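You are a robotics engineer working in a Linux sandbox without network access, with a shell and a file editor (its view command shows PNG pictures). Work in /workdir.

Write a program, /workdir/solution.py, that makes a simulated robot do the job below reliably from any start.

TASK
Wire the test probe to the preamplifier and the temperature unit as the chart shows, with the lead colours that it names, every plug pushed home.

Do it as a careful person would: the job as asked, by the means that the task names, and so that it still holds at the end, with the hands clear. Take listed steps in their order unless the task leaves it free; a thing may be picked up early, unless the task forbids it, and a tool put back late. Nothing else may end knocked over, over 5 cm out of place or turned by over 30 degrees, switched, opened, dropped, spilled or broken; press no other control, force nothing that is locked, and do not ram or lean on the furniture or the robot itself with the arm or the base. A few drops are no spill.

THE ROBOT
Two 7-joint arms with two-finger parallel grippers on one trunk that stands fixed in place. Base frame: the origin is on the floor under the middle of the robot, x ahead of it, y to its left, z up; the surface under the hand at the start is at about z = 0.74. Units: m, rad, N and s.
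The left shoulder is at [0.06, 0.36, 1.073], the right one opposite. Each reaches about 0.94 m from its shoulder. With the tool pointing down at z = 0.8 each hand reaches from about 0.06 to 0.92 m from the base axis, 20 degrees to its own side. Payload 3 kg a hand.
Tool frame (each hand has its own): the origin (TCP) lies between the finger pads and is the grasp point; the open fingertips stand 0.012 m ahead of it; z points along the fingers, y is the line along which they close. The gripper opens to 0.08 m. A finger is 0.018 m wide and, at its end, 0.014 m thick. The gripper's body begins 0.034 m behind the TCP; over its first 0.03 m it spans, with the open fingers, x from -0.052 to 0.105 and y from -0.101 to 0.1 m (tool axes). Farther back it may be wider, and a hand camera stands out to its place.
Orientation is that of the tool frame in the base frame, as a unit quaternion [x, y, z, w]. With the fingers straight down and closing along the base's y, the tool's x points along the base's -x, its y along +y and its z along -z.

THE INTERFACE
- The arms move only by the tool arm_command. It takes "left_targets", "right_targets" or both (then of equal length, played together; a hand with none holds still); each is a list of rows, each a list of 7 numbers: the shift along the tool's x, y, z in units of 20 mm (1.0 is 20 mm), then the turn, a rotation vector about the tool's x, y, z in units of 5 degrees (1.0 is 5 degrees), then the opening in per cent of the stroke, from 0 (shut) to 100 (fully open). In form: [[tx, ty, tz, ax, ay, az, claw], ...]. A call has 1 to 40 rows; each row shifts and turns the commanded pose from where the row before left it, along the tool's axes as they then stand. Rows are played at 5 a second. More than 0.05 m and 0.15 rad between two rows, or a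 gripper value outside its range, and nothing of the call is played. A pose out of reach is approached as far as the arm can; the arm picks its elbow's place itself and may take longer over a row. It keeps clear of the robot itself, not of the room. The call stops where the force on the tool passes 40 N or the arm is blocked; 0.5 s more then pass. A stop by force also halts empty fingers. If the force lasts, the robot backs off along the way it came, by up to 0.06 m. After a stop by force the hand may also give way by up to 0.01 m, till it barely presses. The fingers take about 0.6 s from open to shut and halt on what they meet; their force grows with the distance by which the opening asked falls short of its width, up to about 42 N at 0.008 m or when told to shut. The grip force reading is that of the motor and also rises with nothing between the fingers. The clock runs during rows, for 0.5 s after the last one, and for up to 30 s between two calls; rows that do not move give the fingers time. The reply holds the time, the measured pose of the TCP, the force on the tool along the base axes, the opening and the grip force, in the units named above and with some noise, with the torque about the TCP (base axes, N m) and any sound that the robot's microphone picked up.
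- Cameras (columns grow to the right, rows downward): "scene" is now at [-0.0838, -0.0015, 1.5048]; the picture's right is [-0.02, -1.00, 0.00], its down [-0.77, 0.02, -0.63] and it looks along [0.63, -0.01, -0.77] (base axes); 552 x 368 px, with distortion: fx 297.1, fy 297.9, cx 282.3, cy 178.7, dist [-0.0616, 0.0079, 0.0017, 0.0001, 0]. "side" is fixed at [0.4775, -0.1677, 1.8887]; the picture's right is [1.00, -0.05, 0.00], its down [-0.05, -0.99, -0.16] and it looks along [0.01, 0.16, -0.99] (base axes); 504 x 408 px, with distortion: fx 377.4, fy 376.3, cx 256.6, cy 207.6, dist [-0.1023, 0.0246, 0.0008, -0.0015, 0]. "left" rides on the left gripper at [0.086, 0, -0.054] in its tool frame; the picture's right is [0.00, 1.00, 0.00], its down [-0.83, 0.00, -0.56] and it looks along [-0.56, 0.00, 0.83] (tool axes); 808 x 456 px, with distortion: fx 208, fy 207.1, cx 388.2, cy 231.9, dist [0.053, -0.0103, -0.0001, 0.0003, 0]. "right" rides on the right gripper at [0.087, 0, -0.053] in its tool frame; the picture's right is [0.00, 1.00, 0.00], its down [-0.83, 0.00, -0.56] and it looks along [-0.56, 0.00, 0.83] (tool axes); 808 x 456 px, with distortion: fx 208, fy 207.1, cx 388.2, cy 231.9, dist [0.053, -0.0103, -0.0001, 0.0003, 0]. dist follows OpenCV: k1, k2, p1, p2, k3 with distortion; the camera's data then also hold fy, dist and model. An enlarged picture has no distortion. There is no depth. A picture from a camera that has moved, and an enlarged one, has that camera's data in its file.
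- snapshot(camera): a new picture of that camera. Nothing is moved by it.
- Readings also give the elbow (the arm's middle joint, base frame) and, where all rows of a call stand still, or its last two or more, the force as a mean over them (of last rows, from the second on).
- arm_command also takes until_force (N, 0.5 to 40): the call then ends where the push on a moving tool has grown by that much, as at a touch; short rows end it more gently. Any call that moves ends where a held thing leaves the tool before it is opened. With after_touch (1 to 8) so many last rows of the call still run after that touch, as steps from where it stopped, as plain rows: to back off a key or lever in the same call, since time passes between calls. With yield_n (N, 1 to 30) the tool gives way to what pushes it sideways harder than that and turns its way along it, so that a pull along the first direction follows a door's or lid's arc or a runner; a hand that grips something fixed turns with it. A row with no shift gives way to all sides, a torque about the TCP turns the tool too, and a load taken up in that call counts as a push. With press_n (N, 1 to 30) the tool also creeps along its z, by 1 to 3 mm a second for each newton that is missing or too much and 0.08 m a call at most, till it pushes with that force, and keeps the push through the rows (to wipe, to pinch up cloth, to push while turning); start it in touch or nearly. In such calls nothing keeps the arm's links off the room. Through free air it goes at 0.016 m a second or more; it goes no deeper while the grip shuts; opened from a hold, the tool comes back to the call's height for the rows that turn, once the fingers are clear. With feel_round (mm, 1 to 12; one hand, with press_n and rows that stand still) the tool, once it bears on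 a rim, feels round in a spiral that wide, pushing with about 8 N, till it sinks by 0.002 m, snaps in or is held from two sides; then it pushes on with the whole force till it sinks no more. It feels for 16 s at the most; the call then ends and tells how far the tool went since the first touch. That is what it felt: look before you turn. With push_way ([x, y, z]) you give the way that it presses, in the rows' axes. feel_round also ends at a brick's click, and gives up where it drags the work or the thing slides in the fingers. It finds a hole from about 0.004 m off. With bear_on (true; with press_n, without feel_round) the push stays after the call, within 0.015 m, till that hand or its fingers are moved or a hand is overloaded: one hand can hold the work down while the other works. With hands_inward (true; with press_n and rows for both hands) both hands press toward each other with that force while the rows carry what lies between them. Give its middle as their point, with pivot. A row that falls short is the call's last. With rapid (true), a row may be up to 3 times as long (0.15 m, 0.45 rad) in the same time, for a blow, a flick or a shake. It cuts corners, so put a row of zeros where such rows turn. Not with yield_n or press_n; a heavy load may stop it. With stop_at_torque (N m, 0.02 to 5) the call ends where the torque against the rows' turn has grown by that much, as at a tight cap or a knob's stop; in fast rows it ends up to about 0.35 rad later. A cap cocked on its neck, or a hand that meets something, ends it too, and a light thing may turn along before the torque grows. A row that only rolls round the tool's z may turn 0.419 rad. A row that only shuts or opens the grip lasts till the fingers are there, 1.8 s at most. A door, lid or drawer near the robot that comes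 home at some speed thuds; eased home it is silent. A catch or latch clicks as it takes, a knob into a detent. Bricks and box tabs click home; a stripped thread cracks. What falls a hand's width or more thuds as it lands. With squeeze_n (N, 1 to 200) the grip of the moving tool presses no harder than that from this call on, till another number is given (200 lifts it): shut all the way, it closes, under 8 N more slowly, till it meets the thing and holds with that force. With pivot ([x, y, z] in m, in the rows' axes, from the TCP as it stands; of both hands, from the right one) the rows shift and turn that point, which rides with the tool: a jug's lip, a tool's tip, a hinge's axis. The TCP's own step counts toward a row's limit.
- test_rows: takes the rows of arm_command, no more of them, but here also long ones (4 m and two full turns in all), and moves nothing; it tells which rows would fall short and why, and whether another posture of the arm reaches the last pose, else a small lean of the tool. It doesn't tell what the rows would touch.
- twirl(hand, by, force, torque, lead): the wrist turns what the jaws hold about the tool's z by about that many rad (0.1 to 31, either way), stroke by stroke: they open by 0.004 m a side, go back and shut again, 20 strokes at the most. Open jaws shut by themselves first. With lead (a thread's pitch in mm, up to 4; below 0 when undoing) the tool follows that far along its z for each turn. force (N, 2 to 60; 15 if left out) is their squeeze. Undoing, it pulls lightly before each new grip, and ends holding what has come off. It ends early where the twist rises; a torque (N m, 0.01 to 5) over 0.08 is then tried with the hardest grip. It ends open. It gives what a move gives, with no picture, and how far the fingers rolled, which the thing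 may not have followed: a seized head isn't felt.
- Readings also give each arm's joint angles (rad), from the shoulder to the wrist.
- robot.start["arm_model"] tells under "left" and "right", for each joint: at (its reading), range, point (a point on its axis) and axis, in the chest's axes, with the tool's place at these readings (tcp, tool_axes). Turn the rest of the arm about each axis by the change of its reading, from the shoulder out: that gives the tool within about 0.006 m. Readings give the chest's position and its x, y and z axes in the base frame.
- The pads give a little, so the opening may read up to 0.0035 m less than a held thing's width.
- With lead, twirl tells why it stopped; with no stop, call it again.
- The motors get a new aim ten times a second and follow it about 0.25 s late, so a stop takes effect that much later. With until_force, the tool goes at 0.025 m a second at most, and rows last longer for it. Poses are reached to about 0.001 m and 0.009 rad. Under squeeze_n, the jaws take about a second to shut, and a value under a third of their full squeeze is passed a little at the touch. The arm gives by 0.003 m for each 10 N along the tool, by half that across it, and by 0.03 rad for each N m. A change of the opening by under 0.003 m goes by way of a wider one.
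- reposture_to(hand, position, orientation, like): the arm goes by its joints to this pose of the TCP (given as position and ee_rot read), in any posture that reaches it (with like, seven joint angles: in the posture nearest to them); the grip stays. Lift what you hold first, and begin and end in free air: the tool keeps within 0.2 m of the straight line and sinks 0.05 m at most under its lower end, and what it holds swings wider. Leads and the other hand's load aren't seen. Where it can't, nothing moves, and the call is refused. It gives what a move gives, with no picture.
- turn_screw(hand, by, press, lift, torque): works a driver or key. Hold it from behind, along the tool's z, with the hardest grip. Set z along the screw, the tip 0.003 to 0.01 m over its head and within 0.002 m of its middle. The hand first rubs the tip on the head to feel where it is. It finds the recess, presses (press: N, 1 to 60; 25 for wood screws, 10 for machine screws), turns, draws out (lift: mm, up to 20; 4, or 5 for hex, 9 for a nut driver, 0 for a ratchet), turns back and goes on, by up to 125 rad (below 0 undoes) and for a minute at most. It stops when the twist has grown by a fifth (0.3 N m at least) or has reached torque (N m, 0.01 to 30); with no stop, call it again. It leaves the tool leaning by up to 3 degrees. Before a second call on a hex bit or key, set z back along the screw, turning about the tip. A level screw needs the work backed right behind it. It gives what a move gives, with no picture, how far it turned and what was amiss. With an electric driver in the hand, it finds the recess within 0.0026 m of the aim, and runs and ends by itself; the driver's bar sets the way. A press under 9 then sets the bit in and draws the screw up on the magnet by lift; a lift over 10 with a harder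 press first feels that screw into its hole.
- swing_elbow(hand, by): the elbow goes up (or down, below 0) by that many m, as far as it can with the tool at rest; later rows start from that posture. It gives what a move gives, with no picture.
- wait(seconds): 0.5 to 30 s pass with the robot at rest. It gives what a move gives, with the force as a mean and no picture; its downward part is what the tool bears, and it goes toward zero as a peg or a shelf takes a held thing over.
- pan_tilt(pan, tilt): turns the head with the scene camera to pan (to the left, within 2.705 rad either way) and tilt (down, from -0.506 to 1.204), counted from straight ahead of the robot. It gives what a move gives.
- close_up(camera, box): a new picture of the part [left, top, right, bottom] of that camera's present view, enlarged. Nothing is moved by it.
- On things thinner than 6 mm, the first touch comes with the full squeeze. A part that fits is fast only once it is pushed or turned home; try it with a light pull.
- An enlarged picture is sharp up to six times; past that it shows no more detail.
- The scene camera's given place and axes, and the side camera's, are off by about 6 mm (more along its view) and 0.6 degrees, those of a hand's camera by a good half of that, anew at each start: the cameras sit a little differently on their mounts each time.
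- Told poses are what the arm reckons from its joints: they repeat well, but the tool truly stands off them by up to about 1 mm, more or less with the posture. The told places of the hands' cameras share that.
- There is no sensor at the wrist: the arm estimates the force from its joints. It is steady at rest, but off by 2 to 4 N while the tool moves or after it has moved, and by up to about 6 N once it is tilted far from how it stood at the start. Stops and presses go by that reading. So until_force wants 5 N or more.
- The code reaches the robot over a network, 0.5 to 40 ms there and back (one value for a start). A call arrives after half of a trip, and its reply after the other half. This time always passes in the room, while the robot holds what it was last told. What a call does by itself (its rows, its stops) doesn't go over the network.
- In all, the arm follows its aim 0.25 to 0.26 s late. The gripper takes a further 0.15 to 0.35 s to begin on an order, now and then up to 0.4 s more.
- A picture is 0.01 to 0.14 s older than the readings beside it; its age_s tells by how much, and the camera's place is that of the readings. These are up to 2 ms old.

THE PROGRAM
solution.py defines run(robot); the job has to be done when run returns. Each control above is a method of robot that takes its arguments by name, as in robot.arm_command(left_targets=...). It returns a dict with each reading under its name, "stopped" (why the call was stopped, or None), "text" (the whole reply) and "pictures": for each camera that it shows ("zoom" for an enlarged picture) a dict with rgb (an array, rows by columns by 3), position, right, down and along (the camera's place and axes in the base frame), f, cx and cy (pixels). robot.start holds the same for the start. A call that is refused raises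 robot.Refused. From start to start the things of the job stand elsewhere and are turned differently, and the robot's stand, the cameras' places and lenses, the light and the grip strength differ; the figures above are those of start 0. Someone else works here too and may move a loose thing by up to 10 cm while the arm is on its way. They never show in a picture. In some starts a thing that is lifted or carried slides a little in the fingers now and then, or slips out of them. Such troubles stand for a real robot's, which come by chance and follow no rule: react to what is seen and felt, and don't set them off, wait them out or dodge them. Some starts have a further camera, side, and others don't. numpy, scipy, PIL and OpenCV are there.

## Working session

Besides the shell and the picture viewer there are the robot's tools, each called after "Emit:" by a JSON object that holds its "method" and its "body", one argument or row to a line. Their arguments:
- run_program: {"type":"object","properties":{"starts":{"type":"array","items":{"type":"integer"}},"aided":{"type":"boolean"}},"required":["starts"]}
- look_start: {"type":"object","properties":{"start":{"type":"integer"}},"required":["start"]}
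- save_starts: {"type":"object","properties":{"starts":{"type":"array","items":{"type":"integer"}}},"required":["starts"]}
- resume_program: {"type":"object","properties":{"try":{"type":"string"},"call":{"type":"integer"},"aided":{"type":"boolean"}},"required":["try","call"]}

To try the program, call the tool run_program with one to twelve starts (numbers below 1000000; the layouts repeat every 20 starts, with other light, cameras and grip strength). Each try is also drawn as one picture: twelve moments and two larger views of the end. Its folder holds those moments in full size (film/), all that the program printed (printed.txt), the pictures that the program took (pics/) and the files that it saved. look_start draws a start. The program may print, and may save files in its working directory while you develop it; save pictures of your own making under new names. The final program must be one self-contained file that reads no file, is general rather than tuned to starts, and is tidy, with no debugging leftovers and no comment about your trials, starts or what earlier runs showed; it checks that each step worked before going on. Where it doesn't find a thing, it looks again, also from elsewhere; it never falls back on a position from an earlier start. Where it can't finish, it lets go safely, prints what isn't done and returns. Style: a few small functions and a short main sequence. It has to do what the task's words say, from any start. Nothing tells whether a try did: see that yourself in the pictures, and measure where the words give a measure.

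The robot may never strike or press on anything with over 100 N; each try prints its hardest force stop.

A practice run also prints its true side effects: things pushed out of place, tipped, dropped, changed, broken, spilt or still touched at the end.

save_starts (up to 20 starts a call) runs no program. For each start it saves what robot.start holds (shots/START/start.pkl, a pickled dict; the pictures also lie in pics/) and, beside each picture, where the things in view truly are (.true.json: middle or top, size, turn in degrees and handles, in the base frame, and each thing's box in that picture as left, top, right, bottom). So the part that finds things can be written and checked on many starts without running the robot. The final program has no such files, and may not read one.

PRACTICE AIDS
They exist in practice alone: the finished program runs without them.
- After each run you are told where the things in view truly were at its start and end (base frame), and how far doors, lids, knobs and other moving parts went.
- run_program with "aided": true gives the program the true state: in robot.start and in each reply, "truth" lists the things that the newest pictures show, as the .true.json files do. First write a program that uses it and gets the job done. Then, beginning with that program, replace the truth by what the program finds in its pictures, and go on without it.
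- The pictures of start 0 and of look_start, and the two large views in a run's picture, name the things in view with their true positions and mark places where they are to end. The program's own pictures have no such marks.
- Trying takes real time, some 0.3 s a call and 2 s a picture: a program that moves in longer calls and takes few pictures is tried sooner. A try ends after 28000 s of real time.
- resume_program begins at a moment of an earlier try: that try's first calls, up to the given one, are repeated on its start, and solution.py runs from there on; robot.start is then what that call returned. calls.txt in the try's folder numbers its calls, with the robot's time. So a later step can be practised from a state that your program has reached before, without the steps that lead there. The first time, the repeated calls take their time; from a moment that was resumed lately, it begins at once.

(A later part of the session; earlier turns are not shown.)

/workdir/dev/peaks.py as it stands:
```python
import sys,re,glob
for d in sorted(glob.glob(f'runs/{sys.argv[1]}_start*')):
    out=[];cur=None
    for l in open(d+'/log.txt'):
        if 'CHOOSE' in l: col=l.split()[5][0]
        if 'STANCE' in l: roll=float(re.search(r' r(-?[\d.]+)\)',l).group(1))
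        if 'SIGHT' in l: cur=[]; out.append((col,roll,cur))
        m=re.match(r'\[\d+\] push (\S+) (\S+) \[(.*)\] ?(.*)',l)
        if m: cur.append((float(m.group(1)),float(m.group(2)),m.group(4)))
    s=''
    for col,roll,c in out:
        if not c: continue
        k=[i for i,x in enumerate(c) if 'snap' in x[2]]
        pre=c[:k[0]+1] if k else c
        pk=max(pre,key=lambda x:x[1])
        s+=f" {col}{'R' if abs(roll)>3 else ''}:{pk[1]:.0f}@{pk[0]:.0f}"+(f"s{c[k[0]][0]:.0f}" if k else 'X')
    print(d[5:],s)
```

Emit:
{"method": "run_program", "body": {
  "starts": [9],
  "aided": true
}}

```text
start 9: the program ran to its end; ended at 134 s after 71 calls; force stops 0; side effects: none; picture: runs/018_start9/film.png
truly, at the start (base frame, m): blue lead middle [0.356, 0.175, 0.743]; blue plug middle [0.493, 0.222, 0.748], turned -98.0 degrees; blue plug middle [0.475, 0.091, 0.748], turned -98.0 degrees; red lead middle [0.324, -0.054, 0.744]; red plug middle [0.461, 0.022, 0.748], turned -85.0 degrees; red plug middle [0.446, -0.124, 0.748], turned -88.0 degrees; yellow lead middle [0.357, -0.168, 0.743]; yellow plug middle [0.448, -0.053, 0.748], turned -68.0 degrees; yellow plug middle [0.502, -0.175, 0.748], turned -65.0 degrees; green lead middle [0.341, -0.392, 0.743]; green plug middle [0.483, -0.361, 0.748], turned -105.0 degrees; green plug middle [0.45, -0.488, 0.748], turned -105.0 degrees; test probe middle [0.646, -0.115, 0.88], turned -86.0 degrees; preamplifier middle [0.636, 0.139, 0.793], turned -84.0 degrees; temperature unit middle [0.656, -0.36, 0.793], turned -93.0 degrees; wiring chart middle [0.835, 0.148, 0.903], turned -89.0 degrees
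truly, at the end (base frame, m): blue lead middle [0.356, 0.175, 0.743]; blue plug middle [0.493, 0.222, 0.748], turned -98.0 degrees; blue plug middle [0.475, 0.091, 0.748], turned -98.0 degrees; red lead middle [0.324, -0.054, 0.744]; red plug middle [0.461, 0.022, 0.748], turned -85.0 degrees; red plug middle [0.446, -0.124, 0.748], turned -88.0 degrees; yellow lead middle [0.357, -0.168, 0.743]; yellow plug middle [0.448, -0.053, 0.748], turned -68.0 degrees; yellow plug middle [0.502, -0.175, 0.748], turned -65.0 degrees; green lead middle [0.341, -0.392, 0.743]; green plug middle [0.483, -0.361, 0.748], turned -105.0 degrees; green plug middle [0.45, -0.488, 0.748], turned -105.0 degrees; test probe middle [0.646, -0.115, 0.88], turned -86.0 degrees; preamplifier middle [0.636, 0.139, 0.793], turned -84.0 degrees; temperature unit middle [0.656, -0.36, 0.793], turned -93.0 degrees; wiring chart middle [0.835, 0.148, 0.903], turned -89.0 degrees
```

```bash
cd /workdir; grep " X" runs/018_start9/log.txt | cut -c1-150
```

```text
[0] X ---- nat 0
[2] X over [ 0.47 -0.3   1.06] E [-0.02 -0.46  1.37] [0.6, -0.6, -0.5, 2.8, -0.6, 0.6, 0.6]
[3] X high [ 0.47 -0.3   0.87] E [ 0.16 -0.36  1.38] [0.3, 0.1, -0.4, 2.7, -1.6, -0.1, 1.6]
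[4] X low [ 0.47 -0.3   0.79] E [ 0.24 -0.44  1.34] [-0.6, 0.4, 0.6, 2.5, -2.2, 0.2, 2.1]
[5] X swing0.2 [ 0.47 -0.3   0.79] E [ 0.24 -0.44  1.34] [-0.6, 0.4, 0.6, 2.5, -2.2, 0.2, 2.1]
[5] X    time: 6.5 left_position: [0.5174, 0.0281, 1.1092] left_ee_rot: [-0.001, 1.0, 0.0, 0.0] left_wrist_force: [0.8, 0.5, -1.1] left_ft_torque: [-0
[6] X low2 [ 0.47 -0.3   0.78] E [ 0.25 -0.45  1.33] [-0.7, 0.4, 0.6, 2.5, -2.2, 0.2, 2.1]
[8] X hang [ 0.47 -0.3   1.27] E [-0.07 -0.39  1.37] [0.2, -0.7, -0.0, 2.3, -0.1, 1.1, 0.2]
[9] X before [ 0.5  -0.28  0.9 ] E [ 0.14 -0.35  1.39] [-0.4, -0.0, 0.5, 2.7, -1.0, 0.2, 1.4]
[10] X rolled [ 0.5  -0.28  0.87] E [ 0.21 -0.32  1.36] [0.6, 0.3, -0.7, 2.8, -0.9, -0.6, 1.3]
[11] X ready [ 0.5  -0.28  0.82] E [ 0.26 -0.42  1.32] [-0.5, 0.5, 0.6, 2.8, 0.0, -0.6, 0.4]
[13] X park [ 0.42 -0.45  1.1 ] E [-0.04 -0.59  1.28] [-2.2, 1.0, 2.2, 2.5, -0.7, 1.5, 0.4]
[14] X swing0.2 [ 0.42 -0.45  1.1 ] E [-0.05 -0.45  1.36] [-2.7, 0.7, 2.6, 2.5, -0.4, 1.2, 0.1]
[14] X    time: 25.3 left_position: [0.5175, 0.0285, 1.1093] left_ee_rot: [-0.001, 1.0, 0.0, -0.001] left_wrist_force: [0.6, 0.3, 0.1] left_ft_torque:
[15] X swing-0.04 [ 0.42 -0.45  1.1 ] E [-0.05 -0.53  1.33] [-2.4, 0.8, 2.4, 2.5, -0.6, 1.3, 0.3]
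[15] X    time: 26.5 left_position: [0.5176, 0.028, 1.1093] left_ee_rot: [-0.001, 1.0, 0.0, 0.0] left_wrist_force: [0.0, -0.2, -1.5] left_ft_torque: [
[16] X swing0.2 [ 0.42 -0.45  1.1 ] E [-0.05 -0.46  1.36] [-2.7, 0.7, 2.6, 2.5, -0.4, 1.2, 0.1]
[16] X    time: 27.7 left_position: [0.5175, 0.0286, 1.1092] left_ee_rot: [-0.001, 1.0, 0.0, -0.001] left_wrist_force: [-0.5, 0.1, -1.1] left_ft_torqu
[16] X ---- nat -20
[18] X over [ 0.47 -0.3   1.06] E [-0.05 -0.27  1.37] [-0.4, -0.6, 0.6, 2.8, 0.2, 0.6, 0.4]
[19] X high [ 0.47 -0.3   0.87] E [ 0.13 -0.27  1.38] [-1.4, -0.2, 1.6, 2.9, -0.1, -0.1, 0.8]
[20] X low [ 0.47 -0.3   0.79] E [ 0.22 -0.22  1.32] [-2.1, -0.5, 2.4, 2.8, -0.2, -0.3, 0.9]
[21] X swing0.2 [ 0.47 -0.3   0.79] E [ 0.22 -0.24  1.33] [-2.3, -0.4, 2.6, 2.8, 0.1, -0.3, 0.6]
[21] X    time: 38.6 left_position: [0.5176, 0.0279, 1.1092] left_ee_rot: [-0.001, 1.0, 0.0, 0.0] left_wrist_force: [-0.5, -0.8, -0.2] left_ft_torque:
[22] X low2 [ 0.47 -0.3   0.78] E [ 0.23 -0.23  1.32] [-2.3, -0.5, 2.6, 2.8, 0.1, -0.4, 0.7]
[24] X hang [ 0.47 -0.3   1.27] E [-0.07 -0.22  1.34] [-0.6, -0.8, 0.5, 2.3, 0.5, 1.2, -0.2]
[25] X before [ 0.5  -0.28  0.9 ] E [ 0.1  -0.23  1.37] [-1.3, -0.3, 1.7, 2.7, 0.6, 0.1, 0.2]
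[26] X rolled [ 0.5  -0.28  0.87] E [ 0.21 -0.34  1.36] [-2.8, -0.2, 2.8, 2.8, -0.7, -0.5, 1.2]
[27] X snag the right arm did not arrive (out of reach)
[27] X ---- A 0
[29] X over [ 0.47 -0.3   1.06] E [-0.04 -0.4   1.38] [0.3, -0.6, -0.1, 2.8, -0.2, 0.5, 0.3]
[30] X high [ 0.47 -0.3   0.87] E [ 0.16 -0.38  1.38] [-0.5, 0.1, 0.4, 2.7, -1.6, -0.0, 1.5]
[31] X low [ 0.47 -0.3   0.79] E [ 0.24 -0.45  1.33] [-0.7, 0.4, 0.7, 2.5, -2.2, 0.2, 2.0]
[33] X hang [ 0.47 -0.3   1.27] E [-0.07 -0.39  1.37] [0.2, -0.7, -0.0, 2.3, -0.1, 1.1, 0.2]
[34] X before [ 0.5  -0.28  0.9 ] E [ 0.14 -0.35  1.39] [-0.4, -0.0, 0.5, 2.7, -1.0, 0.2, 1.4]
[35] X rolled [ 0.5  -0.28  0.87] E [ 0.21 -0.32  1.36] [0.6, 0.3, -0.7, 2.8, -0.9, -0.6, 1.3]
[36] X ready [ 0.5  -0.28  0.82] E [ 0.26 -0.42  1.32] [-0.5, 0.5, 0.6, 2.8, 0.0, -0.6, 0.4]
[38] X park [ 0.42 -0.45  1.1 ] E [-0.04 -0.59  1.29] [-2.2, 1.0, 2.2, 2.5, -0.7, 1.5, 0.4]
[38] X ---- A -20
[40] X over [ 0.47 -0.3   1.06] E [-0.03 -0.39  1.39] [0.2, -0.6, -0.1, 2.8, -0.4, 0.6, 0.8]
[41] X high [ 0.47 -0.3   0.87] E [ 0.15 -0.36  1.39] [-0.2, 0.0, 0.2, 2.7, -1.4, 0.1, 1.7]
[42] X low [ 0.47 -0.3   0.79] E [ 0.23 -0.49  1.32] [-1.0, 0.5, 1.0, 2.6, -2.0, 0.5, 2.1]
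[44] X hang [ 0.47 -0.3   1.27] E [-0.08 -0.37  1.37] [0.1, -0.7, 0.1, 2.3, -0.0, 1.1, 0.1]
[45] X before [ 0.5  -0.28  0.9 ] E [ 0.13 -0.35  1.39] [-0.6, -0.0, 0.7, 2.7, -1.0, 0.2, 1.4]
[46] X rolled [ 0.5  -0.28  0.87] E [ 0.17 -0.58  1.29] [-1.5, 0.8, 1.3, 2.6, -2.1, 0.3, 2.1]
[47] X ready [ 0.5  -0.28  0.82] E [ 0.17 -0.64  1.2 ] [-1.4, 1.1, 1.2, 2.6, -2.3, 0.6, 2.0]
[49] X park [ 0.42 -0.45  1.1 ] E [-0.03 -0.62  1.25] [-2.1, 1.1, 2.2, 2.5, -0.8, 1.6, 0.5]
[49] X ---- B 0
[51] X over [ 0.47 -0.3   1.06] E [-0.05 -0.15  1.3 ] [-0.8, -0.9, 1.0, 2.7, 1.0, 0.9, -0.5]
[52] X high [ 0.47 -0.3   0.87] E [ 0.1  -0.19  1.35] [-1.3, -0.5, 1.8, 2.7, 1.7, 0.2, -1.1]
[53] X low [ 0.47 -0.3   0.79] E [ 0.13 -0.11  1.27] [-1.6, -0.8, 2.1, 2.6, 2.1, 0.4, -1.3]
[55] X hang [ 0.47 -0.3   1.27] E [-0.05 -0.16  1.31] [-0.9, -0.9, 0.6, 2.3, 0.7, 1.3, -0.4]
[56] X before [ 0.5  -0.28  0.9 ] E [ 0.06 -0.13  1.3 ] [-1.2, -0.7, 1.7, 2.6, 1.3, 0.4, -0.3]
[57] X rolled [ 0.5  -0.28  0.87] E [ 0.11 -0.17  1.34] [-1.4, -0.5, 1.8, 2.6, 2.1, 0.5, -1.0]
[58] X ready [ 0.5  -0.28  0.82] E [ 0.14 -0.14  1.3 ] [-1.6, -0.7, 2.0, 2.6, 2.2, 0.6, -1.1]
[60] X park [ 0.42 -0.45  1.1 ] E [ 0.03 -0.17  1.34] [-1.1, -0.8, 0.7, 2.5, 0.5, 1.3, -0.7]
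[60] X ---- B -20
[62] X over [ 0.47 -0.3   1.06] E [-0.05 -0.12  1.26] [-0.9, -1.1, 1.1, 2.7, 1.0, 0.9, -0.2]
[63] X high [ 0.47 -0.3   0.87] E [ 0.05 -0.11  1.28] [-1.2, -0.8, 1.8, 2.7, 1.6, 0.4, -0.5]
[64] X low [ 0.47 -0.3   0.79] E [ 0.09 -0.07  1.22] [-1.4, -1.0, 2.1, 2.6, 2.0, 0.5, -0.7]
[66] X hang [ 0.47 -0.3   1.27] E [-0.04 -0.16  1.31] [-0.9, -1.0, 0.6, 2.3, 0.7, 1.3, -0.4]
[67] X before [ 0.5  -0.28  0.9 ] E [ 0.06 -0.12  1.29] [-1.2, -0.8, 1.7, 2.6, 1.4, 0.5, -0.3]
[68] X rolled [ 0.5  -0.28  0.87] E [ 0.11 -0.16  1.33] [-1.4, -0.6, 1.7, 2.6, 2.1, 0.6, -1.0]
[69] X ready [ 0.5  -0.28  0.82] E [ 0.13 -0.13  1.29] [-1.6, -0.7, 1.9, 2.6, 2.2, 0.7, -1.0]
[71] X park [ 0.42 -0.45  1.1 ] E [ 0.04 -0.16  1.33] [-1.2, -0.8, 0.8, 2.5, 0.6, 1.3, -0.7]
```

```bash
cd /workdir; python3 dev/peaks.py 016 | cut -c1-200 | head -24; grep -h "REPOSTURE" runs/016_start*/log.txt | grep "0.4[45][0-9]* 1" | grep -v -- "-0.4[45][0-9]* 1" | head -4; grep -h "force on the tool changed" runs/016_start*/log.txt | sed -E 's/ err=\[[^]]*\]//; s/ q=\[[^]]*\]//' | cut -c1-170 | head -30
```

```text
016_start10  r:11@4s1 rR:17@5X rR:18@2X rR:20@-4X rR:15@-4X y:10@4s-1 y:11@1s1 b:9@4s-1 b:9@0s-0 gR:12@-4X gR:13@-5X rR:18@6X rR:16@3X rR:22@2X rR:19@2X g:17@-2s-4 gR:13@1s-2
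016_start11  r:10@5s1 rR:15@-0s-0 y:8@14s5 y:8@6s3 b:11@5s2 b:9@5s2 g:9@3s0 gR:9@8s5
016_start4  r:9@5s1 r:11@5s2 y:9@10s2 y:11@3s-1 b:20@5X b:22@3X b:9@4s1 b:11@4s1 gR:11@1X gR:12@-4X g:11@6s3 gR:12@1s1
016_start5  rR:20@-4X rR:11@-6X y:11@3s0 y:10@4s1 b:11@5s2 b:10@4s1 rR:18@2X rR:19@0X g:10@4s2 g:10@6s2 r:11@4s-0
016_start6  r:9@5s1 rR:19@-4X rR:18@-5X rR:18@4X rR:20@-3X rR:18@-1X rR:17@-5X y:10@4s0 y:9@3s-0 rR:19@1X rR:20@-0X b:11@4s0 b:10@7s3 rR:21@-0X rR:17@1X g:10@3s-1 gR:14@4s-1
016_start7  rR:16@6X rR:18@2X y:7@-1s-1 y:8@5s1 g:15@2X g:11@0X g:10@2s-1 g:11@4s1 rR:19@-2X rR:16@5s1 r:11@6s3 b:10@4s0 b:10@3s0
016_start8  rR:13@2s2 r:9@0s-3 y:10@4s1 y:11@4s0 b:12@4s1 b:10@4s0 g:12@6s2 gR:11@3s-0
016_start9  r:7@5s2 r:9@4s-0 y:12@5s2 y:10@5s1 b:10@5s1 b:10@4s0 g:11@2s-1 g:11@6s2
[432] REPOSTURE (0.4200 0.4499 1.0999 y-0.3 p0.3 r0.1) [-0.2, -0.6, 0.0, 2.6, 0.0, 1.2, -0.3]
[540] REPOSTURE (0.4196 0.4501 1.1007 y0.1 p-0.0 r0.0) [-0.3, -0.6, 0.0, 2.6, 0.0, 1.2, -0.2]
[840] REPOSTURE (0.4200 0.4503 1.1003 y0.1 p-0.0 r0.0) [-0.3, -0.6, 0.0, 2.6, 0.0, 1.2, -0.2]
[898] REPOSTURE (0.4202 0.4499 1.1008 y0.0 p-0.2 r0.2) [-0.2, -0.6, -0.0, 2.5, -0.0, 1.2, -0.2]
[623]    t=1043.2 r (0.3852 -0.0639 0.7588 y-0.4 p22.7 r0.4) F=[-0.5  0.8  0.7] w=0.0143 stopped in row 4 (right hand): the force on the tool changed by as much as was as
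[1186]    t=1951.3 r (0.4396 -0.2406 0.8957 y-12.2 p-0.0 r0.3) F=[ 5.7  3.7 -5.8] w=0.0028 stopped in row 4 (right hand): the force on the tool changed by as much as was 
[1187]    t=1954.7 r (0.4090 -0.2388 0.8471 y-12.3 p0.7 r0.8) F=[ 4.6  3.9 -2.8] w=0.0032 stopped in row 4 (right hand): the force on the tool changed by as much as was a
[1214]    t=1989.7 r (0.5608 -0.2045 0.7703 y29.2 p23.1 r-0.2) F=[-1.4  0.3  1.8] w=0.029 stopped in row 3 (right hand): the force on the tool changed by as much as was a
[325]    t=556.3 l (0.4303 0.2108 0.7622 y-0.1 p23.0 r-0.1) F=[ 1.7 -1.4  2.9] w=0.0144 stopped in row 3 (left hand): the force on the tool changed by as much as was aske
[667]    t=1144.1 r (0.5047 -0.0694 0.8190 y9.6 p-0.3 r0.0) F=[ 4.7  0.  -2.5] w=0.003 stopped in row 3 (right hand): the force on the tool changed by as much as was aske
[668]    t=1145.8 r (0.5020 -0.0687 0.8372 y9.8 p-0.3 r0.0) F=[ 3.6  1.6 -2.2] w=0.003 stopped in row 2 (right hand): the force on the tool changed by as much as was aske
[669]    t=1147.0 r (0.5017 -0.0684 0.8425 y9.9 p-0.4 r-0.1) F=[ 3.8  2.  -5.4] w=0.003 stopped in row 1 (right hand): the force on the tool changed by as much as was ask
[676] SNAG the right arm did not arrive (stopped in row 1 (right hand): the force on the tool changed by as much as was asked; the commanded pose now lies on the row's li
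[612]    t=889.1 l (0.5116 0.2720 0.7677 y13.0 p22.9 r-0.2) F=[-0.3  0.3 -1.4] w=0.0231 stopped in row 5 (left hand): the force on the tool changed by as much as was aske
[738]    t=1091.0 r (0.4335 -0.1978 0.7656 y-0.2 p-0.0 r0.0) F=[-1.7 -1.4  1.7] w=0.0126 stopped in row 5 (right hand): the force on the tool changed by as much as was as
[773]    t=1119.7 r (0.4739 -0.1963 0.7668 y10.1 p-0.0 r0.0) F=[-1.1  1.3  2.5] w=0.012 stopped in row 4 (right hand): the force on the tool changed by as much as was ask
[813]    t=1154.9 l (0.4069 -0.1760 0.7590 y43.8 p23.0 r-0.4) F=[-2.7  0.7  2.9] w=0.0349 stopped in row 4 (left hand): the force on the tool changed by as much as was as
[1020]    t=1419.5 l (0.3920 0.1466 0.7569 y0.1 p0.2 r-0.0) F=[-2.3  1.2 -0.1] w=0.0034 stopped in row 4 (left hand): the force on the tool changed by as much as was aske
[310]    t=533.8 r (0.4886 0.1288 0.7644 y-0.3 p23.2 r0.2) F=[ 1.  -0.3  2.6] w=0.0146 stopped in row 3 (right hand): the force on the tool changed by as much as was aske
[338]    t=568.8 r (0.5122 -0.0127 0.7587 y7.2 p22.7 r0.3) F=[ 2.1 -0.8  7.4] w=0.0289 stopped in row 6 (right hand): the force on the tool changed by as much as was aske
[511]    t=865.2 r (0.5819 -0.1618 0.7989 y-23.2 p22.1 r15.9) F=[-9.1  1.9  3.2] w=0.0146 stopped in row 3 (right hand): the force on the tool changed by as much as was a
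[512]    t=866.3 r (0.5821 -0.1625 0.8026 y-23.4 p22.0 r16.0) F=[-4.7 -0.5  5.8] w=0.0149 stopped in row 1 (right hand): the force on the tool changed by as much as was a
[513]    t=867.5 r (0.5802 -0.1636 0.8032 y-22.7 p22.1 r15.6) F=[-3.8 -1.5  3.2] w=0.0149 stopped in row 1 (right hand): the force on the tool changed by as much as was a
[514]    t=868.6 r (0.5786 -0.1628 0.7997 y-22.5 p21.9 r15.8) F=[-0.9  3.9 -1.4] w=0.0146 stopped in row 1 (right hand): the force on the tool changed by as much as was a
[515]    t=869.6 r (0.5789 -0.1627 0.7990 y-22.6 p22.0 r15.4) F=[-1.2  3.6  3.3] w=0.0146 stopped in row 2 (right hand): the force on the tool changed by as much as was a
[517] SNAG the right arm did not arrive (stopped in row 3 (right hand): the force on the tool changed by as much as was asked; the commanded pose now lies on the row's li
[715]    t=1086.5 l (0.4438 0.2489 0.7585 y36.7 p22.9 r-0.4) F=[-0.9 -0.1  3.2] w=0.0289 stopped in row 4 (left hand): the force on the tool changed by as much as was ask
```

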